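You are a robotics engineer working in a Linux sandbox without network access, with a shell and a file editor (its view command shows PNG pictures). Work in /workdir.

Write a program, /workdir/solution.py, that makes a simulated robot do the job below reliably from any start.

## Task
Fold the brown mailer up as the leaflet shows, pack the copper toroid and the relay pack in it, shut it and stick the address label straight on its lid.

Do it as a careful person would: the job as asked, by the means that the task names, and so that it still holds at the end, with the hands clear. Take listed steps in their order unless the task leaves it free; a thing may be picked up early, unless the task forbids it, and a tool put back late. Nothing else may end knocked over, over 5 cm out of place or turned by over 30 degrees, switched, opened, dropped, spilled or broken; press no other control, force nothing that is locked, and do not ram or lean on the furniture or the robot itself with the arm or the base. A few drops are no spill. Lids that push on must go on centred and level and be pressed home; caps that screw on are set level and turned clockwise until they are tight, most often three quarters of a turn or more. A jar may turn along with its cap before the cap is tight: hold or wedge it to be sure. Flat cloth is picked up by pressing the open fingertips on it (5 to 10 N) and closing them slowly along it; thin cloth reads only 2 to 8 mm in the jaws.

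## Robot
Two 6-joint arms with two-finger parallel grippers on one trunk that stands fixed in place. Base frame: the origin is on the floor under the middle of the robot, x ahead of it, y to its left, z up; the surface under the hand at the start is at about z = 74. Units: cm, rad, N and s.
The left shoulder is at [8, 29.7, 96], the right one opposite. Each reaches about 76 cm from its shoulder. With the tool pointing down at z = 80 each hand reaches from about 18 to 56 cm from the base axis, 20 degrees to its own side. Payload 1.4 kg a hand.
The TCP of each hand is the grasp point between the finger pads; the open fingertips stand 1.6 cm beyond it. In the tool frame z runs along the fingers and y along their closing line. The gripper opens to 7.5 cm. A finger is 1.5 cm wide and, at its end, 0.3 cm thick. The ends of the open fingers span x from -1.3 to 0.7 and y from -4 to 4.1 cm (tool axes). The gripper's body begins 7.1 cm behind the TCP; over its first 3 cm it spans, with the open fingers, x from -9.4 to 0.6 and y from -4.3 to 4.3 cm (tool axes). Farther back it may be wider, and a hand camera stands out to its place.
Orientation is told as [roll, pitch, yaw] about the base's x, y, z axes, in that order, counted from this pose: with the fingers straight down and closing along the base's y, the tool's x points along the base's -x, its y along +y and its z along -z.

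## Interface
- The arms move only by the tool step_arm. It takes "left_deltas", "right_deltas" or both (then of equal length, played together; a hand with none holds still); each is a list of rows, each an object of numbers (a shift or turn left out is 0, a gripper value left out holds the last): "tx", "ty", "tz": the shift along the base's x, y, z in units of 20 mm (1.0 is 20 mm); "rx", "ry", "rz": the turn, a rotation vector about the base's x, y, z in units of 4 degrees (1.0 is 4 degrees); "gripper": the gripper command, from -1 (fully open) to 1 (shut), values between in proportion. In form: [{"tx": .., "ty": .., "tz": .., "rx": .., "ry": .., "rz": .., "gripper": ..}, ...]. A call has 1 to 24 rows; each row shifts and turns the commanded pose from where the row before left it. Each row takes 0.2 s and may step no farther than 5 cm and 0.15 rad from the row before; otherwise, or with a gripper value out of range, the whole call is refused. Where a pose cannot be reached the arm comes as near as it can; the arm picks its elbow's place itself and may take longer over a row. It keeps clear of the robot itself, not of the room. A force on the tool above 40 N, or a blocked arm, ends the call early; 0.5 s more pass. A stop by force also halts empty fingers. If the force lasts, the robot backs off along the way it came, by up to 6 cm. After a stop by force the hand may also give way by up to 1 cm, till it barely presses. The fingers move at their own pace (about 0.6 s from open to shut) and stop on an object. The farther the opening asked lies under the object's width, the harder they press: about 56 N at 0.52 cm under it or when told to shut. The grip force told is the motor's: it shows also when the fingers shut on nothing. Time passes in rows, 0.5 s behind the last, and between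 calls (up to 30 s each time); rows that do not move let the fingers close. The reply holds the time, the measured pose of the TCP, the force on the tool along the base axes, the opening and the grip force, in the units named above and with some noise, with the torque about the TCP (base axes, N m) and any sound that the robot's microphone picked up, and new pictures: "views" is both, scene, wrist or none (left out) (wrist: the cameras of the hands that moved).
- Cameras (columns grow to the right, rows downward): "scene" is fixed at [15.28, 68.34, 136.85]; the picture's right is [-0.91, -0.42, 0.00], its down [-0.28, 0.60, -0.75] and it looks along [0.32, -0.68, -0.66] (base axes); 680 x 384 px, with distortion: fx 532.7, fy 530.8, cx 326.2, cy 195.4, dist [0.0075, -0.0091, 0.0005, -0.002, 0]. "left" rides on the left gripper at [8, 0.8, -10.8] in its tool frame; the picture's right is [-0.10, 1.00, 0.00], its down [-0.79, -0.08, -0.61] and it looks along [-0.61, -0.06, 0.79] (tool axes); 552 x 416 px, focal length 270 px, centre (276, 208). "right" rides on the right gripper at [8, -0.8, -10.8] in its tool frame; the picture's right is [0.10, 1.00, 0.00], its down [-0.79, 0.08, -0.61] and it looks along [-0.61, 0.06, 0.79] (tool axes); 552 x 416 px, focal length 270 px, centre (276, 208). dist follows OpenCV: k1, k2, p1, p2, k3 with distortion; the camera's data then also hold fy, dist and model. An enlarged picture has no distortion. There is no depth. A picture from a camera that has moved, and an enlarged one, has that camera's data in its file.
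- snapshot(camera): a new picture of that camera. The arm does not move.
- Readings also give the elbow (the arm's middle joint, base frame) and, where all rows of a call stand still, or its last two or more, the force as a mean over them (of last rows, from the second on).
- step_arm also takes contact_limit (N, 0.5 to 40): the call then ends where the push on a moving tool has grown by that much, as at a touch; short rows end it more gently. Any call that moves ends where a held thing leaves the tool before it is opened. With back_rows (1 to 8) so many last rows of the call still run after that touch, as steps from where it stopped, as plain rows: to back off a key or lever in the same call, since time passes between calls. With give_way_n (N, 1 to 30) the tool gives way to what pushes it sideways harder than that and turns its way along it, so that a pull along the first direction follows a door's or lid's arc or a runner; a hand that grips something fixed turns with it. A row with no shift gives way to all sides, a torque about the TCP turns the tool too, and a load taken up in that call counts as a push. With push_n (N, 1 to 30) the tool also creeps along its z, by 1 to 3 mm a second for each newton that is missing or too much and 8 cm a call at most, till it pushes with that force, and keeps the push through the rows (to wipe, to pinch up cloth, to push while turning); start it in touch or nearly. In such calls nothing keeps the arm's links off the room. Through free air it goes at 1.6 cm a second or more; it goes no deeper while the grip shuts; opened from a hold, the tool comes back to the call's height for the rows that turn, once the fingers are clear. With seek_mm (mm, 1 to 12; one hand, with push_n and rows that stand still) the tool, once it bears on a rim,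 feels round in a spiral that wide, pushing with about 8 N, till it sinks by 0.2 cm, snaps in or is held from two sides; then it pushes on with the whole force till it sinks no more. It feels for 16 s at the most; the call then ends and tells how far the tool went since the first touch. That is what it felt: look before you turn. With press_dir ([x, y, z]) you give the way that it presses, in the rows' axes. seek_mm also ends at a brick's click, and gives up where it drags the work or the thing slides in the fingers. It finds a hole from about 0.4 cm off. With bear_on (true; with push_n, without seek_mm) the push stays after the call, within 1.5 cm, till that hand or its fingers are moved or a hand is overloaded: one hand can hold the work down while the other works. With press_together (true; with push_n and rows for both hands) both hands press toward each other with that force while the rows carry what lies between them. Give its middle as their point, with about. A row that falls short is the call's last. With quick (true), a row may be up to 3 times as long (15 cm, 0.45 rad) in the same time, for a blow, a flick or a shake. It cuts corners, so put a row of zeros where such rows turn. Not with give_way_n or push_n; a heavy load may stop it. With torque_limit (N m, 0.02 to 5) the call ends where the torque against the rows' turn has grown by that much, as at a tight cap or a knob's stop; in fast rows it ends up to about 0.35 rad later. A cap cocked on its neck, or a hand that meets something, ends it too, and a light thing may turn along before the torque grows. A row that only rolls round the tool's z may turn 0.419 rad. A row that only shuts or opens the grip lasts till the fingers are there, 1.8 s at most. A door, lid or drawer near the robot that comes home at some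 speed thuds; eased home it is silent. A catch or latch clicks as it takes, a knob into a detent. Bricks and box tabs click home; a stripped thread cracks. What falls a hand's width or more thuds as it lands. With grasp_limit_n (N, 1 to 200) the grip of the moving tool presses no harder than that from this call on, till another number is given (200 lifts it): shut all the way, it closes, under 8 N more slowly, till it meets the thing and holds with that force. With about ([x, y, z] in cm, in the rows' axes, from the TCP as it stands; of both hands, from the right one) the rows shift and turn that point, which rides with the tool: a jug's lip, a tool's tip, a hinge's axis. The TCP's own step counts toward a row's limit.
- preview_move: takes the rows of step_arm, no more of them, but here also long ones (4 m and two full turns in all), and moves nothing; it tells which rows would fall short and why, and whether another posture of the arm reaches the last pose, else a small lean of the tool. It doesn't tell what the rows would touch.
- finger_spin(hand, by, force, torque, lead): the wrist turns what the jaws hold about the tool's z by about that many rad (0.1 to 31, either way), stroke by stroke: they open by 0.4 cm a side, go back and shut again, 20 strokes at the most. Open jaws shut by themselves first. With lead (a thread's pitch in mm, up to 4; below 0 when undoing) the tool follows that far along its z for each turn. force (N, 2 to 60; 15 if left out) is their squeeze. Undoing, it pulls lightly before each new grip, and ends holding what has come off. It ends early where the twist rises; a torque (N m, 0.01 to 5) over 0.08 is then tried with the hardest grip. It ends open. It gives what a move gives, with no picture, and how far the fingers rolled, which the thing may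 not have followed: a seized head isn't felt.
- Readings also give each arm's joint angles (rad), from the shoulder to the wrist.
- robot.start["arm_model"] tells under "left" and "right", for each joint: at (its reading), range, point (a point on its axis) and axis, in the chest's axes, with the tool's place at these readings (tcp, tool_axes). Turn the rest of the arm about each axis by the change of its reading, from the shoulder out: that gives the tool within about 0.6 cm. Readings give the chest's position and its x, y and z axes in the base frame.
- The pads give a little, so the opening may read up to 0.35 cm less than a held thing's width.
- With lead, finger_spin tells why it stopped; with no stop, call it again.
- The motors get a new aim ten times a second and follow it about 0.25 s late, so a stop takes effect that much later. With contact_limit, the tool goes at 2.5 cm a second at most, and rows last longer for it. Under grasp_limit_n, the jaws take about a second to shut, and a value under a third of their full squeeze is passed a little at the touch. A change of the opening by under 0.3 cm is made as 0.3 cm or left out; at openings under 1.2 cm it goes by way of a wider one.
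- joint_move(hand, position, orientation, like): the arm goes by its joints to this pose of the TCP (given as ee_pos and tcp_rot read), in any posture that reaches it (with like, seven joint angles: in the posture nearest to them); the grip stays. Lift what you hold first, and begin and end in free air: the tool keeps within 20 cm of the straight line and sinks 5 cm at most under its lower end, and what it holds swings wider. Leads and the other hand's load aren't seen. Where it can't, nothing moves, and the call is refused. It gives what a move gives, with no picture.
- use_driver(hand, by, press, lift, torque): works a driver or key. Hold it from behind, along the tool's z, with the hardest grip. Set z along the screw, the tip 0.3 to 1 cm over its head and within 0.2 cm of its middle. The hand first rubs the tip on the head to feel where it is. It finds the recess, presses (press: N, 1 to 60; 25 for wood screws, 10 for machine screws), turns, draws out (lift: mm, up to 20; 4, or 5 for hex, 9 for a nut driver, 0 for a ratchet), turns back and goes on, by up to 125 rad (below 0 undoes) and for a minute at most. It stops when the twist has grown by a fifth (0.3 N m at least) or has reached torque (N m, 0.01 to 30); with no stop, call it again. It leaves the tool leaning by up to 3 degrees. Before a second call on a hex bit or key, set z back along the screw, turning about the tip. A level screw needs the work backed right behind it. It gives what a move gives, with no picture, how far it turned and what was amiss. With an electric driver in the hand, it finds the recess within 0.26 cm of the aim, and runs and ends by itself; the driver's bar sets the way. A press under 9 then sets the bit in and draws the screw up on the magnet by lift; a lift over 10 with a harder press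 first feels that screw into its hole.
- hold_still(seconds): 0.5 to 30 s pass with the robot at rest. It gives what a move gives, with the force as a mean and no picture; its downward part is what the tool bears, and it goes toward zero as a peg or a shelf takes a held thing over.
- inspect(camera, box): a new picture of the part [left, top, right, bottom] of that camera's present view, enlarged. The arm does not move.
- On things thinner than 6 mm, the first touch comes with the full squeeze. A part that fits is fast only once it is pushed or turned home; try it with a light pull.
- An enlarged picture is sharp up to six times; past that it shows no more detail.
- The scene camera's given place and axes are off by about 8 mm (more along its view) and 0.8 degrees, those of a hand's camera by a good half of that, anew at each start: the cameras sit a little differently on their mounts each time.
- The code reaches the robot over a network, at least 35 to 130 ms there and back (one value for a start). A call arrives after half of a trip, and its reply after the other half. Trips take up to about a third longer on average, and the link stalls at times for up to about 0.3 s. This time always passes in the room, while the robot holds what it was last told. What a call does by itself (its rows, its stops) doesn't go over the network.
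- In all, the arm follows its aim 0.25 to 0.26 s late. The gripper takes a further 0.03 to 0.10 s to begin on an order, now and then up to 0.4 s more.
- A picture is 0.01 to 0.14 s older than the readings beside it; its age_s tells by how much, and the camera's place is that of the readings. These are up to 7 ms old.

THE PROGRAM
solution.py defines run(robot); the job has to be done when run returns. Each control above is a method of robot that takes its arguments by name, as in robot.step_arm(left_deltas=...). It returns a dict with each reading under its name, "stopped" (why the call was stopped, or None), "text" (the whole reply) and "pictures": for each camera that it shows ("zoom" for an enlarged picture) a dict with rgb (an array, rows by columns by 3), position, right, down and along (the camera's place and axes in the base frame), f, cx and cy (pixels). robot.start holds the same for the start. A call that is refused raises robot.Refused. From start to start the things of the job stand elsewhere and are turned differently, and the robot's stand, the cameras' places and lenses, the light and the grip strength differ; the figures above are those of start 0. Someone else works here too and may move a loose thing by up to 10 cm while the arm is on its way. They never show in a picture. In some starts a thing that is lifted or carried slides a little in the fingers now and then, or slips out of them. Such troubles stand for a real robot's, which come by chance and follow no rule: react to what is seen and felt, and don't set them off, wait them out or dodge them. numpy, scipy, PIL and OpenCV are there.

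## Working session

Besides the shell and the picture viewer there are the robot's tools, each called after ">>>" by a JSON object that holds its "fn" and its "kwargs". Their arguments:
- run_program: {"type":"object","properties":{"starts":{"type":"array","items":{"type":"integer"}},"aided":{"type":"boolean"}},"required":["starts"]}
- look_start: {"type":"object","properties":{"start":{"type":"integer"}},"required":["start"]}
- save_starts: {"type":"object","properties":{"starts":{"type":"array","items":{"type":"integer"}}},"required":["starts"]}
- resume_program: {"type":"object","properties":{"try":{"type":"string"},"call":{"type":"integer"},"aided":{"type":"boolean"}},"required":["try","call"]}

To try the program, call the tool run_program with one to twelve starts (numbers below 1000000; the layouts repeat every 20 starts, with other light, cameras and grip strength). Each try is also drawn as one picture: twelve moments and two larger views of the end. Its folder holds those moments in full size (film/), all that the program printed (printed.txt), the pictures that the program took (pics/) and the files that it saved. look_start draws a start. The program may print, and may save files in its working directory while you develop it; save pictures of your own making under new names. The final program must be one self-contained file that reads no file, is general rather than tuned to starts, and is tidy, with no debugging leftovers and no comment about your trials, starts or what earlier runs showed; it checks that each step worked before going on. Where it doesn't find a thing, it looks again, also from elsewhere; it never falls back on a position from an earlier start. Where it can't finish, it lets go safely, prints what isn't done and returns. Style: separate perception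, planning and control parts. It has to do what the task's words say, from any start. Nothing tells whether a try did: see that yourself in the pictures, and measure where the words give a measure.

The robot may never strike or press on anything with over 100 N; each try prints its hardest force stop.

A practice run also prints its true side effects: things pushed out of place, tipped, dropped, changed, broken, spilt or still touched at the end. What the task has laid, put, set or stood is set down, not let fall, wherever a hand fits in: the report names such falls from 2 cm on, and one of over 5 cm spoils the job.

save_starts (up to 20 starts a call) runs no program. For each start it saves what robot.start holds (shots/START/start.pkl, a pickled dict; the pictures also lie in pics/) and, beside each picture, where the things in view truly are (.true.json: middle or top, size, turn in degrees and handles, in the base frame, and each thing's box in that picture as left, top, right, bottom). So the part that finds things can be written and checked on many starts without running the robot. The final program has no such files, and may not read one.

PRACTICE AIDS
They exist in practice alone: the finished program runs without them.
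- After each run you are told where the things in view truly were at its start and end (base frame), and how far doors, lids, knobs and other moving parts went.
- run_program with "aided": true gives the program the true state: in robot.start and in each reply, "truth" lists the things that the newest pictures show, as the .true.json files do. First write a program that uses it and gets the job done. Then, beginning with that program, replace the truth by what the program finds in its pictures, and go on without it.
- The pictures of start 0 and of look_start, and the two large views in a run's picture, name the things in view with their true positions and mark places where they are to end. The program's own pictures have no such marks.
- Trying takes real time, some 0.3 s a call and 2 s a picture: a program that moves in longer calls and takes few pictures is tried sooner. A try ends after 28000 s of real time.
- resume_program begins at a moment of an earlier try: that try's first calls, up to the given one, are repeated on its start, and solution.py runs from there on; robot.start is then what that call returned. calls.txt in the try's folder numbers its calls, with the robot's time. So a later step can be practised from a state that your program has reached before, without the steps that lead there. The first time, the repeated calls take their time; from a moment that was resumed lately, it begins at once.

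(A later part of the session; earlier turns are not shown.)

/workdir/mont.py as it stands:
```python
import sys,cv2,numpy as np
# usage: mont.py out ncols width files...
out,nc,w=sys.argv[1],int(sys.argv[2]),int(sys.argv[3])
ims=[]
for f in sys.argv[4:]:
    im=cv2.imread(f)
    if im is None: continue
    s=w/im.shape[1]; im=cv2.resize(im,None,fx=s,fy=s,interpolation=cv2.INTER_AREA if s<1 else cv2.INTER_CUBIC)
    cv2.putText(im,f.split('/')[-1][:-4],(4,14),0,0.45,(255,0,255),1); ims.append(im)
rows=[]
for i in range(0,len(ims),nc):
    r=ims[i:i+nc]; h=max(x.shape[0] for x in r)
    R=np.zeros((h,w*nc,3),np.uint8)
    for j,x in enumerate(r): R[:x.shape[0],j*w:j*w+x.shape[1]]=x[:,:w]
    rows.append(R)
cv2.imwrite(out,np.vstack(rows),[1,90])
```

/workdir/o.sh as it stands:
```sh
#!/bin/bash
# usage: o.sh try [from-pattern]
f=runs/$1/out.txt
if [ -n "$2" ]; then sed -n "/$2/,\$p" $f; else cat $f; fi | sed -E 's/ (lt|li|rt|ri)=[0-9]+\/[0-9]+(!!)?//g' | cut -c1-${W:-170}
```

```bash
cd /workdir; sed -n '1,134p' src/36_pushes.py
```

```text
def _finger_surface():
    """Points over the finger on the tool's +y side, with the jaws shut."""
    points = []
    for back in np.r_[np.arange(0, 3, 0.25), np.arange(3, 7.3, 0.5)]:
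        low, high, thickness = finger_section(back)
        points += [(x, y, TIP - back) for x in np.linspace(low, high, 3 + int(2 * (high - low))) for y in (0, thickness)]
    return np.array(points)


FINGER_SURFACE = _finger_surface()


def leaning(side, back, camera):
    """Tool axes with the wrist so many degrees toward the mailer's right and toward its front."""
    return aimed(Z + X * math.tan(rad(side)) - Y * math.tan(rad(back)), camera)


class Stage:
    """A moment of a push: hinge angles (degrees), the fingertip's spot on the panel, the tool's axes, the force,
    how far the finger stays off the panel, and the opening."""

    def __init__(self, angles, spot, axes, force=0.0, off=0.0, width=0.0):
        self.angles, self.spot, self.axes, self.force, self.off, self.width = angles, vec(*spot), axes, force, off, width

    def toward(self, other, share):
        mix = lambda a, b: a + (b - a) * share
        return Stage({name: mix(angle, other.angles[name]) for name, angle in self.angles.items()},
                     mix(self.spot, other.spot), blend(pose(rotation=self.axes), pose(rotation=other.axes), share)[:3, :3],
                     mix(self.force, other.force), mix(self.off, other.off), mix(self.width, other.width))


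class Push:
    """Turns panels by pushing on the outside of one of them with a finger, while the other hand holds the mailer."""

    GAIN, CORRECTIONS = 1.2, 2  # N for each cm that the finger trails, and how often that is made up at a stage

    def __init__(self, hand, panel, angles, stages, returns, holds, finger=0, touched=(), reach_in=4.5):
        """`returns` are the stages on the way back; `finger` picks one of the open fingers by its side of the tool;
        `touched` are further panels that the fingers may touch; `holds` gives the other hand's choices for a frame."""
        self.hand, self.panel, self.rest, self.stages, self.returns = hand, panel, angles, stages, returns
        self.holds, self.finger, self.touched, self.hold, self.reach_in = holds, finger, [panel, *touched], None, reach_in

    def tip(self, stage):
        return vec(0, self.finger * stage.width / 2, TIP)

    def angles(self, stage):
        return {**self.rest, **{name: rad(angle) for name, angle in stage.angles.items()}}

    def normal(self, stage):
        return panel_poses(self.angles(stage))[self.panel][:3, 2]

    def step(self, stage, more=np.zeros(3)):
        """The step at which the finger lies against the panel, by its tip or by its face."""
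        panel = panel_poses(self.angles(stage))[self.panel]
        tool = placed(stage.axes, apply(panel, vec(*stage.spot, 0)), self.tip(stage))
        sides = [self.finger] if stage.width else (-1, 1)
        surface = np.vstack([(FINGER_SURFACE + Y * stage.width / 2) * [1, side, 1] for side in sides])
        local = apply(inv(panel) @ tool, surface)
        through = np.where(inside_polygon(PANELS[self.panel][3], local), local[:, 2], -np.inf)
        first = np.argmax(through)
        return Step(pose(-panel[:3, 2] * (through[first] + stage.off)) @ tool, stage.width,
                    panel[:3, :3] @ self.force(stage) + more, surface[first])

    def force(self, stage):
        """The finger's force, in the axes of the flat blank."""
        return stage.force * Z

    def between(self, a, b, stride=0.9):
        """The stages after a up to b, one for each row."""
        stages = (a, a.toward(b, 0.5), b)
        tools = [self.step(stage).target for stage in stages]
        tips = [apply(tool, self.tip(stage)) for tool, stage in zip(tools, stages)]
        count = math.ceil(max(np.linalg.norm(np.diff(tips, axis=0), axis=1).sum() / stride, gap(tools[0], tools[2])[1] / 0.07, 1))
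        return [a.toward(b, (i + 1) / count) for i in range(count)]

    def drawn_back(self, stage, share=1.0):
        return self.step(stage).target @ pose(-Z * self.reach_in * share)

    def fits(self, room, frame, _):
        """Whether both hands have room with the mailer in this frame; chooses the holding hand's pose."""
        stages = self.stages[:1] + [a.toward(b, share) for a, b in zip(self.stages, self.stages[1:]) for share in (0.5, 1)]
        stroke = [self.step(stage) for stage in stages]
        ends = [Step(self.drawn_back(stage), stage.width) for stage in (self.stages[0], self.returns[-1])]
        if not room.allows(self.hand, [step.within(frame) for step in stroke + ends], None):
            return False
        states = [self.angles(stage) for stage in stages]
        others = [name for name in PANEL_NAMES if name not in self.touched]
        for state, step in zip(states, stroke):
            postures = room.postures(self.hand, frame @ step.target, step.width)
            if (card_gap(postures, standing_card(frame, [state], self.touched), slice(None)) < 0.2
                    or card_gap(postures, standing_card(frame, [state], others), slice(FINGER_BALLS, None)) < 0.3):
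                return False
        if self.holds is None:
            return True
        self.hold = choose_hold(room, OTHER[self.hand], frame, self.holds(frame), stroke + ends,
                                states + [self.angles(self.returns[-1])])
        return self.hold is not None


class Swing(Push):
    """Turns a panel that is gripped by its faces; the stages give the tool's axes in the flat blank."""

    def step(self, stage, more=np.zeros(3)):
        panel = panel_poses(self.angles(stage))[self.panel]
        return Step(panel @ placed(stage.axes, vec(*stage.spot, CARD / 2), (0, 0, TIP)), stage.width, more)


def pressing(hand, points):
    return lambda frame: presses(hand, points, frame)


def among(holds):
    return lambda _: holds


def card_gap(postures, card, balls):
    """Least distance from some of a hand's balls to these points of card."""
    return (cKDTree(card).query(postures.centres[balls])[0] - postures.radii[balls]).min() if len(card) else np.inf


def back_wall_pushes(angles, start, end, hands=HANDS):
    """The ways to lift the back wall over by the side edge of the tuck."""
    for lean, back in ((48, 20), (48, 35), (48, 45)):
        for hand in hands:
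            s = SIDES[hand]
            stage = lambda wall, force, off=0.0: Stage(
                {"back": wall, "lid": 9 * force, "tuck": 2 * force}, (5.6 * s, 21),
                leaning(s * lean, np.interp(wall, [20, 80], [back, 0]), -Y), force, off)
            stages = [stage(start, 0, 0 if start < 20 else 1.5)]
            stages += [stage(wall, 0.9) for wall in np.linspace(start + 12, end, math.ceil((end - start) / 30))]
            anchors = [(-7 * s, -2), (-7.8 * s, -3)] if start < 20 else [(-u * s, -2.5) for u in (12, 13.5, 16.5)]
            yield Push(hand, "tuck", angles, stages, [stage(0.56 * end, 0, 0.8)], pressing(OTHER[hand], anchors))
```

```bash
cd /workdir && sed -n '162,334p' src/36_pushes.py; cat src/32_routes.py
```

```text
def back_ear_pushes(side, angles, end=152):
    """The ways to sweep an ear of the back wall round until it nearly lies on that wall."""
    name, s = side + " back ear", SIDES[side]
    start = deg(angles[name])
    for lean, back, turn in ((55, 46, 100), (53, 40, 90)):
        axes = leaning(s * lean, back, s * heading(rad(-s * turn)))
        stage = lambda ear, force, off=0.0: Stage({name: ear, "back": np.interp(ear, [60, 150], [91, 72])},
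                                                  (11.6 * s, HALF_WIDTH + np.interp(ear, [0, 156], [2.4, 1.9])), axes, force, off)
        stages = [stage(start, 0, 1.6)] + [stage(ear, np.interp(ear, [30, 90], [2.2, 1.5]))
                                           for ear in np.linspace(start + 25, end, math.ceil((end - start) / 32))]
        yield Push(side, name, {**angles, "front": rad(89)}, stages, [stage(120, 0), stage(88, 0, 0.7)],
                   among(front_grips(OTHER[side], angles)))


def front_ear_swings(side, angles):
    """The ways to grip an ear of the front wall from above and turn it round."""
    name, s = side + " front ear", SIDES[side]
    for end, slant, start in ((160, 0, 20), (156, 8, 24), (160, 0, 32)):
        axes = aimed(-Y - s * X * math.tan(rad(slant)), -s * X)
        stage = lambda ear, width=0: Stage({name: ear}, (11.5 * s, -7.1), axes, 0, 0, width)
        start = max(start, deg(angles[name]))
        yield Swing(side, name, angles, [stage(start, 5), stage(start), stage(90), stage(end)], [stage(94), stage(94, 2.5)],
                    pressing(OTHER[side], [(-u * s, v) for u, v in ((5, 0), (12, 0), (13.5, -2.5))]), touched=["front"])


def roll_pushes(side, angles):
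    """The ways to raise a side wall and curl its strip over the ears, ending with a finger on either side of it."""
    s = SIDES[side]
    names = [side + part for part in (" outer", " top", " inner")]
    for back in (31, 36, 25):
        def stage(wall, top, inner, reach, lean, force, width=0.0):
            return Stage(dict(zip(names, (wall, top, inner))), (s * (15.11 + reach), np.interp(wall, [15, 70], [-2.5, 0])),
                         leaning(s * lean, np.interp(wall, [20, 90], [5, back]), -Y), force, 0, width)
        stages = [stage(5, 4, 3, 4.4, 52, 0), stage(15, 12, 6, 4.2, 48, 0.7), stage(40, 22, 10, 3.6, 32, 0.7),
                  stage(65, 22, 10, 3.6, 15, 0.7), stage(88, 24, 10, 3.6, 5, 0.8), stage(92, 48, 12, 3.6, 0, 1.6, 3.0),
                  stage(91, 76, 12, 3.8, 0, 1.6, 5.8), stage(90, 96, 20, 4.0, 0, 1.6, 5.2),
                  stage(90, 96, 48, 4.2, 0, 1.6, 3.8), stage(90, 90, 70, 4.2, 0, 1.6, 2.4)]
        yield Push(side, names[2], {**angles, "front": rad(89)}, stages, stages[-1:], among(front_grips(OTHER[side], angles)), s,
                   names[:2] + [side + " front ear", side + " back ear"])


def rolls(sides, angles):
    return (push for side in sides for push in roll_pushes(side, angles))


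def across(side, slant):
    """Tool axes for gripping a panel by its faces, with the wrist toward the blank's back and so far to one side."""
    return aimed(Y * math.cos(rad(slant)) + SIDES[side] * X * math.sin(rad(slant)), SIDES[side] * X - Y)


def tuck_grips(hand, angles, then):
    """Holds on the flat tuck's side edge, which take the lid from some hinge angles to others."""
    flats = [placed(across(hand, slant), vec(5.6 * SIDES[hand], 20.8, CARD / 2), (0, 0, TIP)) for slant in (79, 85)]
    return [Grip(panel_poses(then)["tuck"] @ flat, ("tuck",), panel_poses(angles)["tuck"] @ flat, 1, 3.4) for flat in flats]


def leaned(angles, lean):
    """The hinge angles once the lid has been taken to a slope in degrees, with the back wall giving its share."""
    wall = angles["back"] + 0.35 * (rad(lean) - slope(angles, "lid"))
    return {**angles, "back": wall, "lid": rad(lean) - wall}


def swing(hand, name, angles, spot, axes, course, holds):
    """Grips a panel and takes it through a course of slopes for the lid and angles for itself; the last is its rest."""
    def stage(state, width=0):
        lid = leaned(angles, state[0])
        return Stage({"back": deg(lid["back"]), "lid": deg(lid["lid"]), name: state[1]}, spot, axes, 0, 0, width)
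    return Swing(hand, name, angles, [stage(course[0], 5.5)] + [stage(state) for state in course[:-1]],
                 [stage(course[-1]), stage(course[-1], 2.5)], among(holds), touched=["lid", "tuck", hand + " wing"])


def wing_swings(side, angles):
    """The ways to crease a wing while the other hand holds the lid upright, with the tuck bent out of the way."""
    name, held = side + " wing", {**angles, "tuck": angles["tuck"] - rad(11)}
    for end in (152, 148, 143):
        course = [(88, angle) for angle in (deg(angles[name]), 75, end, 92)]
        for slant in (35, 32):
            yield swing(side, name, held, (11.7 * SIDES[side], 15.3), across(side, slant), course,
                        tuck_grips(OTHER[side], angles, leaned(held, 88)))


def tuck_swings(angles):
    """The ways to crease the tuck, while the other hand tilts the mailer back to bring the turn within the wrist's range."""
    for tilt in (20, 24, 28, 32):
        for slant in (60, 50, 72):
            for hand, s in SIDES.items():
                stage = lambda tuck, share, width=0: Stage({"tilt": tilt * share, "lid": -4 * share, "tuck": tuck}, (5.7 * s, 21.1),
                                                           across(hand, slant), 0, 0, width)
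                start, grips = deg(angles["tuck"]), [FrontGrip(OTHER[hand], angles, 2.6, low, 3.7, 3.2) for low in (59, 55)]
                yield Swing(hand, "tuck", angles, [stage(start, 0, 5), stage(start, 0), stage(max(start, 45), 0.7), stage(109, 1)],
                            [stage(75, 0.5), stage(60, 0), stage(60, 0, 2)], among(grips),
                            touched=["lid", hand + " wing"], reach_in=3.6)


def lid_presses(hand, frame, spot, force):
    """Ways to press on the level lid."""
    return presses(hand, [spot], frame, HEIGHT + CARD, force, ("lid", "tuck", "left wing", "right wing"))


def lid_press(room, frame, spot, force, hands=HANDS):
    """The first hand and hold with room for pressing on a spot of the lid, or None."""
    return next(((hand, hold) for hand in hands for hold in lid_presses(hand, frame, spot, force)
                 if room.allows(hand, [Step(hold.tool, 0, hold.force).within(frame)], None)), None)


class FrontStop:
    """A finger before the front wall, for the mailer to lean on."""

    width, touched = 0.0, ("front",)

    def __init__(self, axes, along):
        self.tool = placed(axes, vec(along, -HALF_WIDTH, 3.2), tip_corner(axes, Y))
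        self.force, self.approach = Y * 0.01, pose(vec(0, -2, 2)) @ self.tool

    def taking(self):
        return [Step(pose(vec(0, -y, z)) @ self.tool) for y, z in ((2, 1), (1.8, 0), (1.2, 0), (0.6, 0), (0, 0))]

    def loosening(self):
        return []

    def leaving(self):
        return [Step(pose(vec(0, -y, 0)) @ self.tool @ pose(-back * Z)) for y, back in ((0.5, 0), (1, 1), (1, 3), (1, 5), (1, 7))]


class Shutting:
    """Shuts the lid with one open hand: its front finger bends the tuck in, the other closes on the lid behind it,
    the wedge so held is led in behind the front wall, and the rear finger presses the lid down. The other hand keeps
    the mailer from sliding while the lid is steep."""

    REACH, WIDE = 3.6, 5.6  # of the fingertips beyond the tuck's crease, and their opening at first

    def __init__(self, hand, angles, side, first):
        """The wrist leans to the side throughout, and at first by so many degrees to the front."""
        self.hand, self.rest, self.hold = hand, angles, None
        self.upright = aimed(Z + SIDES[hand] * X * math.tan(rad(side)), SIDES[hand] * X)
        start, bent = vec(deg(angles["lid"]), deg(angles["tuck"]), first), vec(10, 100, -20)
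        wedge = lambda lid, tuck: (lid + tuck / 2 - 90, 2 * self.REACH * math.cos(rad(tuck / 2)))
        mixes = lambda a, b, count: np.linspace(a, b, count + 1)[1:]
        self.approach = raised(self.step("tuck", start[:2], first, self.WIDE).target, 2.5)
        self.bending = [Step(raised(self.approach, -down), self.WIDE) for down in (1, 1.8, 2.4)]
        self.bending += [self.step("tuck", row[:2], row[2], self.WIDE, row[3]) for row in mixes([*start, 0.8], [*bent, 2.5], 7)]
        self.bending += [self.step("tuck", row[:2], *row[2:], 2.5) for row in mixes([*bent, self.WIDE], [18, 102, *wedge(18, 102)], 4)]
        self.leaning = [self.step("lid", state, *wedge(*state), 2.5, np.interp(state[0], [20, 50], [2.5, 1.3]))
                        for state in mixes([18, 102], [46, 106], 8)]
        self.leading = [self.step("lid", state, *wedge(*state), 3, 0.7) for state in ((49, 110), (52, 112), (55, 112), (58, 111))]
        self.leading += [self.step("lid", (lid, 90), 26, 3.8, 3.5) for lid in mixes(58, 72, 4)]
        self.pressing = [self.step("lid", (lid, 90), lean, width, 4) for lid, lean, width in mixes([72, 26, 3.8], [77, 0, 4.4], 5)]
        self.pressing += [self.step("lid", (lid, 90), 0, width, force) for lid, width, force in (
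            (78, 5.4, 5), (79, 6.4, 5), (83, 6.4, 6), (87, 6.4, 8), (90, 6.4, 10), (90, 6.4, 13), (90, 6.4, 13))]

    def state(self, lid, tuck):
        return {**self.rest, "lid": rad(lid), "tuck": rad(tuck)}

    def step(self, panel, state, lean, width, down=0.0, forward=0.0):
        """The step with a fingertip on the tuck or the lid, at these angles of the two; the wrist leans to the front."""
        way, axes = 1 if panel == "tuck" else -1, rot(X * rad(lean)) @ self.upright
        spot = vec(SIDES[self.hand], PANELS["tuck"][1][1] + way * self.REACH, 0)
        tip = vec(0.6, -way * np.sign(self.upright[1, 1]) * width / 2, TIP)
        return Step(placed(axes, apply(panel_poses(self.state(*state))[panel], spot), tip), width, -Z * down - Y * forward, tip)

    def fits(self, room, frame, _):
        held = [Step(self.approach, self.WIDE)] + self.bending[::3] + self.leaning[::-4]
        if not room.allows(self.hand, [step.within(frame) for step in held + self.leading[::-3] + self.pressing[::2]], None):
            return False
        s = -SIDES[self.hand]
        stops = [FrontStop(leaning(s * side, front, s * X), s * along) for along in (1, 2.5) for side in (48, 56) for front in (14, 24)]
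        self.hold = choose_hold(room, OTHER[self.hand], frame, stops, held, [self.rest, self.state(46, 106)])
        return self.hold is not None


def shuttings(angles):
    return (Shutting(hand, angles, side, first) for first in (-8, 4) for side in (30, 40) for hand in HANDS)
def rest_pose(hand, height=94.0):
    """A place for a hand that has nothing to do."""
    side = -SIDES[hand]
    return pose((36, 30 * side, height), aimed(Z - 0.2 * X, -X + 0.3 * side * Y))


def sweep(room, start, end, stride, turn):
    """Tool poses of both hands on the way between two sets of joint angles, in steps of a given size."""
    poses = lambda share: {hand: room.kinematics[hand].chain(start[hand] + share * (end[hand] - start[hand]))[0]
                           for hand in HANDS}
    coarse = [poses(share) for share in np.linspace(0, 1, 5)]
    steps = np.array([gap(a[hand], b[hand]) for a, b in zip(coarse, coarse[1:]) for hand in HANDS]) / [stride, turn]
    count = max(1, math.ceil(4 * steps.max()))
    return [poses((i + 1) / count) for i in range(count)]


def lifted(room, hand, tool, height):
    """Joint angles with the fingertips at least so high, as nearly over the given pose as the arm can."""
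    rise = max(0.0, height - apply(tool, [0, 0, TIP])[2])
    inward = unit((room.kinematics[hand].points[0] - tool[:3, 3]) * [1, 1, 0])
    tilts = [turn_about(tool[:3, 3], np.cross(Z, inward) * rad(tilt)) @ tool for tilt in (0, 10, 20, 30, 40)]
    postures = room.postures(hand, [raised(option, rise) for option in tilts])
    return postures.q[np.argmax(postures.margin > rad(4))]


def plan_route(room, now, targets, widths, card):
    """Joint angles for both hands from their present poses to the targets, clear of everything; `widths` are
    their openings at the start and at the end."""
    goals = {**now, **targets}
    joints = lambda tools: {hand: room.postures(hand, tools[hand]).q for hand in HANDS}
    rests = joints({hand: rest_pose(hand) for hand in HANDS})
    top = max([card[:, 2].max()] + [TABLE_Z + 2]) + 2.5

    def candidates(now, goals):
        start, end = joints(now), joints(goals)
        yield [start, end]
        for height in (top, top + 4, top + 9):
            up, over = ({hand: lifted(room, hand, tools[hand], height) if hand in targets else start[hand]
                         for hand in HANDS} for tools in (now, goals))
            yield [start, up, end]
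            yield [start, over, end]
            yield [start, up, over, end]
            for hand in targets if len(targets) == 2 else ():
                yield [start, up, {**up, hand: over[hand]}, over, end]
            yield [start, up, {**up, **{hand: rests[hand] for hand in targets}}, over, end]

    def routes():
        """The plain ways first, then those on which a hand leaves or arrives along its fingers."""
        yield from candidates(now, goals)
        for back in (7, 13):
            for hand in targets:
                away, before = ({**tools, hand: tools[hand] @ pose(-back * Z)} for tools in (now, goals))
                yield from (route + [joints(goals)] for route in candidates(now, before))
                yield from ([joints(now)] + route for route in candidates(away, goals))

    def leeways(tools):
        shares = np.linspace(0, 1, len(tools))
        postures = {hand: room.postures(hand, [stage[hand] for stage in tools], np.interp(shares, [0.3, 0.6], widths[hand])) for hand in HANDS}
        apart = clearance(postures["left"].centres, postures["right"].centres, postures["left"].radii)
        return np.array([room.leeway(hand, postures[hand], card) for hand in targets] + [apart - 0.5])

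    needed = np.minimum(leeways([now, goals]).min(1) - 0.15, 1.5)
    best = (-np.inf, None)
    for route in routes():
        tools = [stage for a, b in zip(route, route[1:]) for stage in sweep(room, a, b, 2.0, 0.15)]
        spare = (leeways(tools).min(1) - needed).min()
        if spare >= 0:
            return route
        best = max(best, (spare, route), key=lambda pair: pair[0])
    if best[0] < -1.0:
        raise Trouble("no clear way for the hands")
    return best[1]


def standing_card(frame, states, without=()):
    """Points of the panels that stand clear of the table, for each of these sets of hinge angles."""
    points = np.vstack([mailer_points(angles, [name for name in PANEL_NAMES if name not in without]) for angles in states])
    return apply(frame, points[points[:, 2] > 0.6])


def choose_hold(room, hand, frame, holds, stroke, states):
    """The first of these holds that leaves room for the other hand's stroke and for the panels it moves, or None."""
    tools, touched = np.array([hold.tool for hold in holds]), holds[0].touched
    level = [{**state, "tilt": 0.0} for state in states]
    postures = room.postures(hand, frame @ np.stack([tools, [hold.approach for hold in holds]], 1), holds[0].width)
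    fit = room.leeway(hand, postures, standing_card(frame, [level[0], level[-1]], touched)).min(1) > 0.6
    fit &= room.leeway(hand, room.postures(hand, frame @ tools), standing_card(frame, level, touched)) > 0.6
    fit &= room.leeway(hand, room.postures(hand, frame @ tilted(max(state.get("tilt", 0) for state in states)) @ tools)) > 0.6
    worker = room.commanded(OTHER[hand], [step.within(frame) for step in stroke])
    for index in np.flatnonzero(fit):
        if clearance(postures.centres[index, :, None], worker.centres, worker.radii).min() > ARM_GAP:
            pushing = room.commanded(hand, [Step(holds[index].tool, force=holds[index].force).within(frame)])
            if min(room.body_leeway(hand, pushing).min() - 0.4, clearance(pushing.centres, worker.centres, worker.radii).min() - ARM_GAP) > room.caution:
                return holds[index]
    return None
```

```bash
cd /workdir && grep -h "out of reach\|fell short" runs/133_start*/out.txt | cut -c1-150; W=210 ./o.sh 133_start84 "call 171" | head -24; W=210 ./o.sh 133_start85 "call 334" | head -62
```

```text
   [176] left hand out of reach, approached as far as the arm can: row 10 (row 10: the arm would meet the robot's body;
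back: a move fell short
   [151] left hand out of reach, approached as far as the arm can: row 1 (row 1: the arm would meet the robot's body; s
front: a move fell short
   [573] right hand out of reach, approached as far as the arm can: row 4 (row 4: the arm would meet the robot's body; 
rolling: a move fell short
   [168] left hand out of reach, approached as far as the arm can: row 1 (row 1: the arm would meet the robot's body; s
front: a move fell short
TASK back call 171 t 284 real 365 cpu 42
  move [ 30.5  -3.2 -95.2] -> [ 37.5  -3.  -92. ]
  look[173] box [ 30.4  -3.2 -95.1] err [0.2 0.1 0.9] 
  obs[183] box [ 37.6  -3.2 -91.9] err [0.2 0.2 1.1] ro=0/4 rt=0/-2 ri=0/-3 rfe=0/3
  look[186] box [ 37.6  -3.2 -91.9] err [0.2 0.2 1.1] 
  look[189] box [ 37.6  -3.1 -91.3] err [0.2 0.3 1.7] 
     at[191] r tip [ 5.5 14.7 13.5] w 0.00 f [13.3, -1.2, -0.7] angles [53.5  8.1  1.8] lag [ 0.1 -0.2 -0.1] more [ 0.1 -0.2 -0.2] 
     at[192] r tip [ 5.6  6.4 16.1] w 0.00 f [9.2, -0.6, -1.1] angles [79.7  8.1  1.8] lag [-0.   0.2  0.3] more [0.1 0.1 0.2] 
     at[193] r tip [ 5.8 -0.5 15.6] w 0.00 f [9.3, -0.8, -0.9] angles [105.8   8.1   1.8] lag [-0.2 -0.3  0.1] more [-0.2 -0.3  0.3] 
     at[194] r tip [ 5.5 -7.1 11.6] w 0.00 f [6.3, -2.3, -1.6] angles [132.    8.1   1.8] lag [ 0.1 -0.1  0. ] more [-0.1 -0.4  0.4] 
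     pushed[194] r tip [ 5.5 -7.1 11.6] w 0.00 f [6.3, -2.3, -1.6]  
  obs[201] box [ 37.5  -3.2 -91.9] err [0.2 0.2 1.1] front=81/82 ro=0/2 ri=0/-2
TASK back call 201 t 336 real 429 cpu 50
back: no clear way for the hands
     trouble: front=81 ['fold_back', 'push', 'take_hold', 'travel', 'plan_route']
  obs[208] box [ 37.5  -3.2 -91.8] err [0.2 0.2 1.2] front=81/82 ro=0/3
TASK back call 208 t 351 real 475 cpu 60
back: no clear way for the hands
     trouble: front=81 ['fold_back', 'push', 'take_hold', 'travel', 'plan_route']
  obs[215] box [ 37.4  -3.2 -91.8] err [0.1 0.2 1.2] front=81/83 ro=0/3
TASK back call 215 t 366 real 504 cpu 72
back: no clear way for the hands
     trouble: front=81 ['fold_back', 'push', 'take_hold', 'travel', 'plan_route']
  obs[222] box [ 37.4  -3.2 -91.8] err [0.1 0.2 1.2] front=81/83 lo=0/3 lt=0/-3
TASK uprighting call 334 t 596 real 725 cpu 69
  look[336] box [ 38.3   0.7 -96. ] err [ 0.1 -0.7 -1. ] lt=1/-2
  look[339] box [ 38.3   0.8 -95.1] err [ 0.1 -0.6 -0.1] lt=1/-2
     at[342] r tip [ 5.3  6.9 16.3] w 0.00 f [5.6, 0.4, -1.9] angles [78.   8.1  1.8] lag [0.3 0.3 0. ] more [0.5 0.9 0.5] 
     at[344] r tip [ 5.6  2.  16.3] w 0.00 f [6.8, -0.8, -0.4] angles [97.   8.1  1.8] lag [-0.  -0.3 -0. ] more [ 0.5 -0.6  0.3] 
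     pushed[345] r tip [ 5.6  2.  16.3] w 0.00 f [6.8, -0.8, -0.4]  
  obs[352] box [ 38.1   0.8 -96.1] err [ 0.1 -0.7 -1.1] front=80/78 lbe=87/89 lfe=89/89 rt=1/-4!! rbe=84/83 rfe=86/88
TASK rolling call 352 t 633 real 759 cpu 72
  look[356] box [ 38.1   0.8 -96.1] err [ 0.1 -0.7 -1.1] lt=1/-1 rt=1/-4!!
  look[358] box [ 38.1   0.6 -95.1] err [ 0.  -1.  -1.1] lt=1/-1 rt=1/-5!!
     under[362] r tip [19.4 -1.5  1.1] w 0.00 f [2.5, -4.4, -5.0]  
     at[364] r tip [14.9 -1.3  7.6] w 0.00 f [0.9, -1.6, -3.3] angles [40 22 10] lag [ 0. -0. -0.] more [0. 0. 0.] 
     at[365] r tip [11.1 -0.4  9.6] w 0.00 f [-4.6, -3.6, 0.7] angles [65 22 10] lag [ 0.1  0.2 -0.1] more [0. 0. 0.] 
     at[366] r tip [7.6 0.1 9.6] w 0.00 f [-4.0, -7.0, 0.1] angles [88 24 10] lag [-0.3 -0.1  0. ] more [0. 0. 0.] 
     at[367] r tip [6.8 0.1 8.3] w 2.97 f [-4.4, -6.7, 1.8] angles [92 48 12] lag [-0.2 -0.1 -0. ] more [0. 0. 0.] 
     at[368] r tip [6.7 0.2 6.4] w 5.75 f [-0.5, 2.1, 4.1] angles [91 76 12] lag [ 0.5 -0.2 -0.1] more [0. 0. 0.] 
     at[369] r tip [7.2 0.2 4.2] w 5.36 f [-0.5, -0.3, 5.6] angles [90 96 20] lag [-0.2 -0.3  0. ] more [0. 0. 0.] 
     at[370] r tip [7.6 0.3 2.4] w 3.80 f [0.7, 1.7, 4.8] angles [90 96 48] lag [-0.2 -0.4 -0. ] more [0. 0. 0.] 
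     at[371] r tip [7.9 0.2 1.8] w 2.39 f [0.2, 1.5, 4.7] angles [90 90 70] lag [-0.1 -0.2 -0. ] more [0. 0. 0.] 
     curled[371] r tip [7.9 0.2 1.8] w 2.39 f [0.2, 1.5, 4.7]  rfe=89 ri=83 ro=88 rt=80 lfe=89 rbe=89 front=86 lbe=87 back=78
     light[374] r tip [8.3 0.2 1.8] w 0.90 f [-0.3, 0.5, -7.4]  
     stroked[375] r tip [8.3 0.1 0.9] w 0.92 f [-1.3, 0.4, 11.9]  
     light[378] r tip [8.3 0.1 1.8] w 0.92 f [2.1, -1.2, -0.4]  
     stroked[379] r tip [ 8.3 -0.   0.9] w 0.92 f [0.3, -0.2, 12.4]  
     light[382] r tip [8.3 0.2 2.1] w 0.92 f [0.5, 0.6, 0.7]  
     stroked[383] r tip [8.4 0.2 1.1] w 0.92 f [-2.2, 0.6, 11.2]  
rolling: the right wall's tab did not click
     trouble: lfe=89 front=87 ri=65 rfe=86 rt=43 lbe=87 ro=51 rbe=84 back=78 ['roll', 'roll', 'seat_tab']
  obs[396] box [ 39.    0.9 -95.9] err [ 0.2 -0.7 -0.9] front=81/81 lfe=89/90 ro=51/113!! rbe=84/83 rfe=86/88
TASK uprighting call 396 t 707 real 860 cpu 78
  look[400] box [ 39.    0.9 -95.9] err [ 0.2 -0.7 -0.9] lt=1/-1
  look[403] box [ 38.8   0.8 -95.2] err [ 0.  -0.8 -0.2] lt=1/-1
     at[405] r tip [ 5.5  3.9 16.4] w 0.00 f [10.6, -0.5, -0.8] angles [89.5  8.1  1.8] lag [ 0.1 -0.1  0.2] more [ 0.1 -0.2  0.2] 
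     pushed[406] r tip [ 5.5  3.9 16.4] w 0.00 f [10.6, -0.5, -0.8]  
  obs[413] box [ 38.9   0.9 -96. ] err [ 0.1 -0.7 -1. ] front=81/80 lfe=89/89 ro=50/111!! rbe=84/83 rfe=86/88
TASK rolling call 413 t 742 real 897 cpu 81
  look[417] box [ 38.9   0.9 -96. ] err [ 0.1 -0.7 -1. ] lt=1/-1 ro=50/111!!
  look[419] box [ 38.9   0.7 -95.2] err [ 0.1 -0.9 -1.2] ro=50/111!!
     under[423] r tip [19.  -1.9  1. ] w 0.00 f [3.9, -3.8, -4.3]  
     at[425] r tip [14.6 -1.3  7.7] w 0.00 f [-0.7, -0.2, -3.7] angles [40 22 10] lag [ 0.3 -0.1 -0.2] more [0. 0. 0.] 
     at[426] r tip [10.8  0.1  9.8] w 0.00 f [-4.0, -3.8, -0.9] angles [65 22 10] lag [ 0.4 -0.4 -0.3] more [0. 0. 0.] 
     at[427] r tip [6.8 0.1 9.5] w 0.00 f [-4.9, -5.7, 0.5] angles [88 24 10] lag [ 0.5 -0.1  0.1] more [0. 0. 0.] 
     at[428] r tip [ 6.4 -0.2  7.8] w 3.01 f [-4.6, -6.0, -0.4] angles [92 48 12] lag [0.2 0.2 0.4] more [0. 0. 0.] 
     at[429] r tip [ 7.2 -0.4  5.8] w 5.84 f [-0.5, 1.0, 4.1] angles [91 76 12] lag [-0.   0.4  0.6] more [0. 0. 0.] 
     at[430] r tip [ 9.4 -0.5  3.6] w 5.27 f [-0.6, -1.2, 5.0] angles [90 96 20] lag [-2.4  0.4  0.8] more [0. 0. 0.] 
     at[431] r tip [10.  -0.3  2. ] w 3.84 f [-1.0, 0.1, 5.6] angles [90 96 48] lag [-2.6  0.3  0.5] more [0. 0. 0.] 
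     at[432] r tip [ 9.2 -0.   1.5] w 2.44 f [0.0, 0.6, 5.8] angles [90 90 70] lag [-1.4  0.   0.3] more [0. 0. 0.] 
     curled[432] r tip [ 9.2 -0.   1.5] w 2.44 f [0.0, 0.6, 5.8]  rfe=90 ri=82 lfe=89 ro=5 front=86 rbe=86 rt=93 lbe=87 back=75
     light[435] r tip [8.3 0.  1.4] w 0.28 f [1.0, 2.1, -5.0]  
rolling: the right wall's tab did not click
     trouble: lfe=89 front=86 rfe=86 ri=62 lbe=87 ro=15 rt=55 rbe=84 back=74 ['roll', 'roll', 'seat_tab']
  obs[446] box [ 39.8   1.  -95.7] err [ 0.1 -0.7 -1.7] front=81/77 lfe=89/89 ro=15/106!! rbe=84/84 rfe=86/88
TASK rolling call 446 t 792 real 963 cpu 86
  look[450] box [ 39.8   1.  -95.6] err [ 0.1 -0.7 -1.6] front=81/78 ro=15/106!!
  look[453] box [ 39.7   1.1 -94.8] err [ 0.1 -0.7 -0.8] ro=15/106!!
     under[457] r tip [19.  -1.9  0.9] w 0.00 f [3.0, -2.6, -4.2]  
     at[459] r tip [14.6 -1.2  7.7] w 0.00 f [-0.1, -0.7, -4.7] angles [40 22 10] lag [ 0.3 -0.2 -0.1] more [0. 0. 0.] 
     at[460] r tip [10.8  0.1  9.7] w 0.00 f [-5.2, -3.0, 0.6] angles [65 22 10] lag [ 0.4 -0.3 -0.2] more [0. 0. 0.] 
     at[461] r tip [ 6.8 -0.   9.5] w 0.00 f [-4.0, -5.4, -0.9] angles [88 24 10] lag [0.5 0.  0.1] more [0. 0. 0.] 
     at[462] r tip [ 6.4 -0.3  7.8] w 2.97 f [-4.0, -6.1, 0.4] angles [92 48 12] lag [0.3 0.3 0.4] more [0. 0. 0.] 
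     at[463] r tip [ 7.5 -0.4  5.6] w 5.75 f [-0.9, 1.6, 3.8] angles [91 76 12] lag [-0.3  0.4  0.7] more [0. 0. 0.] 
     at[464] r tip [ 8.  -0.5  3.4] w 5.15 f [0.3, 0.5, 3.8] angles [90 96 20] lag [-1.   0.5  0.9] more [0. 0. 0.] 
```

```bash
cd /workdir && for s in 85 86 91 95 97 99 114; do echo "== $s"; grep -h "curled\|light\[\|click\|trouble:.*seat" runs/133_start$s/out.txt | sed -E 's/ +/ /g; s/ f \[[^]]*\]//' | cut -c1-150 | head -14; done; for s in 43 53; do echo == 128 $s; grep -h "curled\|light\[\|click" runs/128_start$s/out.txt | sed -E 's/ +/ /g; s/ f \[[^]]*\]//'| cut -c1-150; done
```

```text
== 85
 curled[371] r tip [7.9 0.2 1.8] w 2.39 rfe=89 ri=83 ro=88 rt=80 lfe=89 rbe=89 front=86 lbe=87 back=78
 light[374] r tip [8.3 0.2 1.8] w 0.90 
 light[378] r tip [8.3 0.1 1.8] w 0.92 
 light[382] r tip [8.3 0.2 2.1] w 0.92 
rolling: the right wall's tab did not click
 trouble: lfe=89 front=87 ri=65 rfe=86 rt=43 lbe=87 ro=51 rbe=84 back=78 ['roll', 'roll', 'seat_tab']
 curled[432] r tip [ 9.2 -0. 1.5] w 2.44 rfe=90 ri=82 lfe=89 ro=5 front=86 rbe=86 rt=93 lbe=87 back=75
 light[435] r tip [8.3 0. 1.4] w 0.28 
rolling: the right wall's tab did not click
 trouble: lfe=89 front=86 rfe=86 ri=62 lbe=87 ro=15 rt=55 rbe=84 back=74 ['roll', 'roll', 'seat_tab']
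 curled[466] r tip [8.5 0.2 1.6] w 2.37 rfe=86 lfe=89 ro=13 front=86 ri=62 rbe=84 rt=53 lbe=87 back=74
 light[469] r tip [8.6 0.2 1.4] w 0.28 
rolling: the right wall's tab did not click
 trouble: lfe=89 front=87 rfe=86 ri=58 lbe=87 ro=14 rt=49 rbe=84 back=74 ['roll', 'roll', 'seat_tab']
== 86
 curled[418] r tip [7.7 0.3 2. ] w 2.36 ri=83 ro=88 rfe=89 rt=83 lfe=88 rbe=89 front=86 lbe=86 back=79
 light[421] r tip [8. 0.3 2.1] w 0.91 
 light[425] r tip [8.1 0. 1.9] w 0.91 
 light[429] r tip [8.3 0. 2. ] w 0.91 
rolling: the right wall's tab did not click
 trouble: lfe=88 rt=71 front=86 rfe=89 ri=107 ro=89 lbe=86 rbe=89 ['roll', 'roll', 'seat_tab']
 curled[478] r tip [ 8.9 -0.1 1.5] w 2.36 rfe=87 ri=108 ro=15 lfe=88 rbe=91 rt=74 front=85 lbe=86
 light[481] r tip [ 8.2 -0.1 1.5] w 0.27 
rolling: the right wall's tab did not click
 trouble: lfe=88 front=85 rfe=87 ri=64 lbe=86 ro=17 rbe=91 rt=44 back=78 ['roll', 'roll', 'seat_tab']
 curled[525] r tip [ 8.8 -0.2 1.5] w 2.43 rfe=87 ro=16 lfe=88 front=86 ri=59 rbe=90 rt=40 lbe=85 back=76
 light[528] r tip [ 8.2 -0.1 1.4] w 0.27 
rolling: the right wall's tab did not click
 trouble: lfe=88 front=86 rfe=87 ri=57 lbe=85 ro=16 rt=38 rbe=90 back=76 ['roll', 'roll', 'seat_tab']
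== 91
 curled[565] r tip [7.6 0.1 2. ] w 2.36 rfe=89 ri=81 ro=88 rt=83 lfe=88 rbe=89 front=87 lbe=86 back=78
 light[568] r tip [7.9 0.1 2.1] w 0.92 
 light[572] r tip [ 8.1 -0. 2.1] w 0.92 
 trouble: rfe=89 ro=89 ri=105 rt=75 lfe=88 rbe=89 front=87 lbe=86 back=78 ['roll', 'roll', 'seat_tab', 'play', 'play', 'send']
 curled[631] r tip [ 8.7 -0.4 1.3] w 2.40 rfe=89 ro=89 ri=105 rt=73 lfe=88 rbe=89 front=86 lbe=86 back=80
 light[634] r tip [ 8.1 -0.3 1.3] w 0.92 
 light[638] r tip [ 8.2 -0.1 1.8] w 0.92 
 light[642] r tip [8.2 0.1 1.9] w 0.92 
rolling: the right wall's tab did not click
 trouble: lfe=88 front=86 rt=75 rfe=89 ri=103 ro=89 lbe=86 rbe=89 back=80 ['roll', 'roll', 'seat_tab']
 curled[673] r tip [ 8.6 -0.3 1.5] w 2.36 rfe=89 ro=89 ri=104 rt=74 lfe=88 rbe=89 front=86 lbe=86 back=79
 light[676] r tip [ 8.1 -0.2 1.4] w 0.92 
 light[680] r tip [8.1 0.1 2. ] w 0.92 
 light[684] r tip [8.1 0. 2. ] w 0.92 
== 95
 curled[372] r tip [7.5 0.4 2. ] w 2.47 ri=80 ro=88 rfe=89 rt=85 rbe=89 lfe=88 front=87 lbe=87 back=79
 light[375] r tip [7.8 0.5 2. ] w 0.91 
 light[379] r tip [ 8. -0.2 1.9] w 0.91 
 [380] heard: click
 curled[409] l tip [-7.5 0.6 2.1] w 2.39 li=61 lo=88 lfe=89 lt=98 lbe=89 front=88
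 light[412] l tip [-8.1 0.6 2.2] w 0.91 
 [413] heard: click
== 97
 curled[373] r tip [7.5 0.6 2. ] w 2.40 ri=76 ro=88 rfe=89 rt=87 rbe=89 lfe=88 front=86 lbe=89 back=79
 light[376] r tip [7.9 0.6 2.1] w 0.93 
 [378] heard: click
 curled[420] l tip [-7.3 0.5 2.2] w 2.45 li=61 lo=88 lfe=89 lt=98 lbe=89 front=88
 light[423] l tip [-7.9 0.5 2.3] w 0.93 
 [424] heard: click
== 99
 curled[472] l tip [-7.6 0.3 2.1] w 2.44 li=78 lo=88 lfe=89 lt=84 lbe=89 rfe=88 front=88 rbe=90 back=78
 light[475] l tip [-8.2 0.4 2.1] w 0.92 
 [476] heard: click
 curled[517] r tip [7.4 0.4 2. ] w 2.48 ri=61 ro=88 rfe=89 rt=98 rbe=89 front=88
 light[520] r tip [8.1 0.4 2.3] w 0.86 
 light[524] r tip [8.2 0.2 2.1] w 0.92 
 [525] heard: click
== 114
 curled[294] r tip [7.6 0.4 2.2] w 2.38 ro=88 ri=83 rfe=89 rt=83 rbe=89 lfe=88 front=86 lbe=89 back=79
 light[297] r tip [7.8 0.4 2.3] w 0.93 
 light[301] r tip [7.9 0. 1.9] w 0.93 
 [302] heard: click
 curled[328] l tip [-7.2 0.4 2.2] w 2.38 li=61 lo=88 lfe=89 lt=98 lbe=89 front=88
 light[331] l tip [-7.8 0.5 2.4] w 0.90 
 [332] heard: click
== 128 43
 curled[329] r tip [7.8 0.4 1.9] w 2.44 ri=81 ro=88 rfe=89 rt=84 rbe=89 lfe=88 front=87 lbe=89 back=78
 light[332] r tip [8. 0.4 2. ] w 0.92 
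 light[336] r tip [8.1 0.1 1.9] w 0.92 
 light[340] r tip [8.1 0. 2. ] w 0.92 
right roll: the right wall's tab did not click
 curled[402] r tip [ 8.8 -0.5 1.2] w 2.37 rfe=89 ro=89 ri=104 rt=74 lfe=88 rbe=89 front=87 lbe=89 back=79
 light[405] r tip [ 8.2 -0.4 1.3] w 0.92 
 light[409] r tip [ 8.2 -0.1 1.8] w 0.92 
 [410] heard: click
 curled[437] l tip [-7.5 0.2 2.1] w 2.39 li=61 lo=88 lfe=89 lt=98 lbe=89 front=88
 light[440] l tip [-8.1 0.3 2.3] w 0.85 
 light[444] l tip [-8.2 0.2 2.3] w 0.92 
 [445] heard: click
== 128 53
 curled[380] r tip [7.6 0.3 2.1] w 2.44 rfe=89 ri=75 ro=88 rt=88 lfe=87 rbe=89 front=86 lbe=92 back=80
 light[383] r tip [8. 0.2 2.1] w 0.92 
 [384] heard: click
 curled[409] l tip [-7.5 0.6 2. ] w 2.39 li=61 lo=89 lfe=89 lt=98 lbe=89 front=87
 light[412] l tip [-8.1 0.6 2.1] w 0.92 
 [413] heard: click
```

```bash
cd /workdir && python3 mont.py v/a.jpg 2 680 runs/133_start85/s372_curled.jpg runs/133_start85/s38[5-9]_trouble.jpg $(ls runs/133_start86/s4[0-3]*_curled.jpg | head -1) $(ls runs/133_start114/s*_curled.jpg | head -1); cat src/10_mailer.py
```

```text
# ---------------------------------------------------------------- the mailer's shape
# Its frame: origin under the middle of the base, x to the right, y to the back, z up.

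CARD = 0.15
HALF_LENGTH, HALF_WIDTH, HEIGHT = 8.83, 4.55, 5.62
SIDES = {"left": -1, "right": 1}


def _mirrored(half):
    return half + [(-u, v) for u, v in reversed(half)]


def _panels():
    """name: (parent, point on the hinge, hinge axis, outline when flat)."""
    notch = [(1.1 * math.cos(a), -10.2 + 1.1 * math.sin(a)) for a in rad([0, 25, 50, 77])]
    tuck = [(5.07 + 2.2 * math.cos(a), 21.82 + 2.2 * math.sin(a)) for a in rad([0, 22.5, 45, 67.5, 90])]
    panels = {
        "base": (None, (0, 0), X, _mirrored([(8.83, -4.55), (8.83, 4.55)])),
        "front": ("base", (0, -4.55), -X, _mirrored(notch[::-1] + [(8.6, -10.2), (8.6, -4.55)])),
        "back": ("base", (0, 4.55), X, _mirrored([(8.6, 4.55), (8.6, 10.17)])),
        "lid": ("back", (0, 10.17), X, _mirrored([(7.8, 10.17), (7.8, 18.98)])),
        "tuck": ("lid", (0, 18.88), X, _mirrored([(7.27, 18.88)] + tuck)),
    }
    ear = [(8.5, 4.9), (12.25, 4.9), (12.66, 5.3), (12.66, 8.39), (10.2, 9.85), (8.5, 9.97)]
    wing = [(7.7, 10.45), (8.6, 10.6), (9.6, 11.08), (10.64, 11.92), (11.6, 13.0), (12.44, 14.2), (12.44, 16.62),
            (7.7, 18.42)]
    for side, s in SIDES.items():
        def add(name, parent, outline, hinge):
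            points = [(s * u, v) for u, v in outline]
            panels[side + " " + name] = (parent, (s * hinge, 0), -s * Y, points[::s])
        add("outer", "base", [(8.83, -4.72), (14.52, -4.72), (14.52, 4.72), (8.83, 4.72)], 8.83)
        add("top", side + " outer", [(14.44, -4.3), (15.11, -4.3), (15.11, 4.3), (14.44, 4.3)], 14.44)
        add("inner", side + " top", [(15.11, -4.28), (20.58, -4.02), (20.58, 4.02), (15.11, 4.28)], 15.11)
        add("back ear", "back", ear, 8.5)
        add("front ear", "front", [(u, -v) for u, v in reversed(ear)], 8.5)
        add("wing", "lid", wing, 7.7)
    return {name: (parent, vec(*hinge, CARD / 2), axis, np.array([(u, v, CARD / 2) for u, v in outline]))
            for name, (parent, hinge, axis, outline) in panels.items()}


PANELS = _panels()
PANEL_NAMES = list(PANELS)
HINGES = PANEL_NAMES[1:]


def tilted(angle):
    """The mailer's pose when it is tilted about its back edge."""
    return turn_about(HALF_WIDTH * Y, -angle * X)


def panel_poses(angles):
    """For each panel, the transform from the flat blank to its place at these hinge angles and this tilt."""
    poses = {"base": tilted(angles.get("tilt", 0.0))}
    for name in HINGES:
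        parent, point, axis, _ = PANELS[name]
        angle = angles.get(name, 0.0)
        poses[name] = poses[parent] @ turn_about(point, axis * angle) if angle else poses[parent]
    return poses


def family(name):
    """A panel and all that hang on it."""
    return [name] + [member for child in HINGES if PANELS[child][0] == name for member in family(child)]


def _scatter(outline, spacing=0.8):
    edge = [a + (b - a) * share for a, b in zip(outline, np.roll(outline, -1, 0))
            for share in np.arange(0, 1, spacing / np.linalg.norm(b - a))]
    low, high = outline.min(0), outline.max(0)
    grid = np.array([(u, v, low[2]) for u in np.arange(low[0], high[0], spacing) for v in np.arange(low[1], high[1], spacing)])
    return np.vstack([edge, grid[inside_polygon(outline, grid)]])


PANEL_POINTS = {name: _scatter(panel[3]) for name, panel in PANELS.items()}


def mailer_points(angles, names=PANEL_NAMES):
    """Points all over the named panels at these hinge angles."""
    poses = panel_poses(angles)
    return np.vstack([apply(poses[name], PANEL_POINTS[name]) for name in names])


def lies_flat(spot, angles):
    """Whether this spot of the blank still lies on the table."""
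    poses, point = panel_poses(angles), vec(*spot, CARD / 2)[None]
    return any(inside_polygon(PANELS[name][3], point)[0] and apply(poses[name], point)[0, 2] < 0.6 for name in PANELS)


def slope(angles, name):
    """How far a panel has turned from the table."""
    return 0.0 if name == "base" else angles[name] + slope(angles, PANELS[name][0])
```

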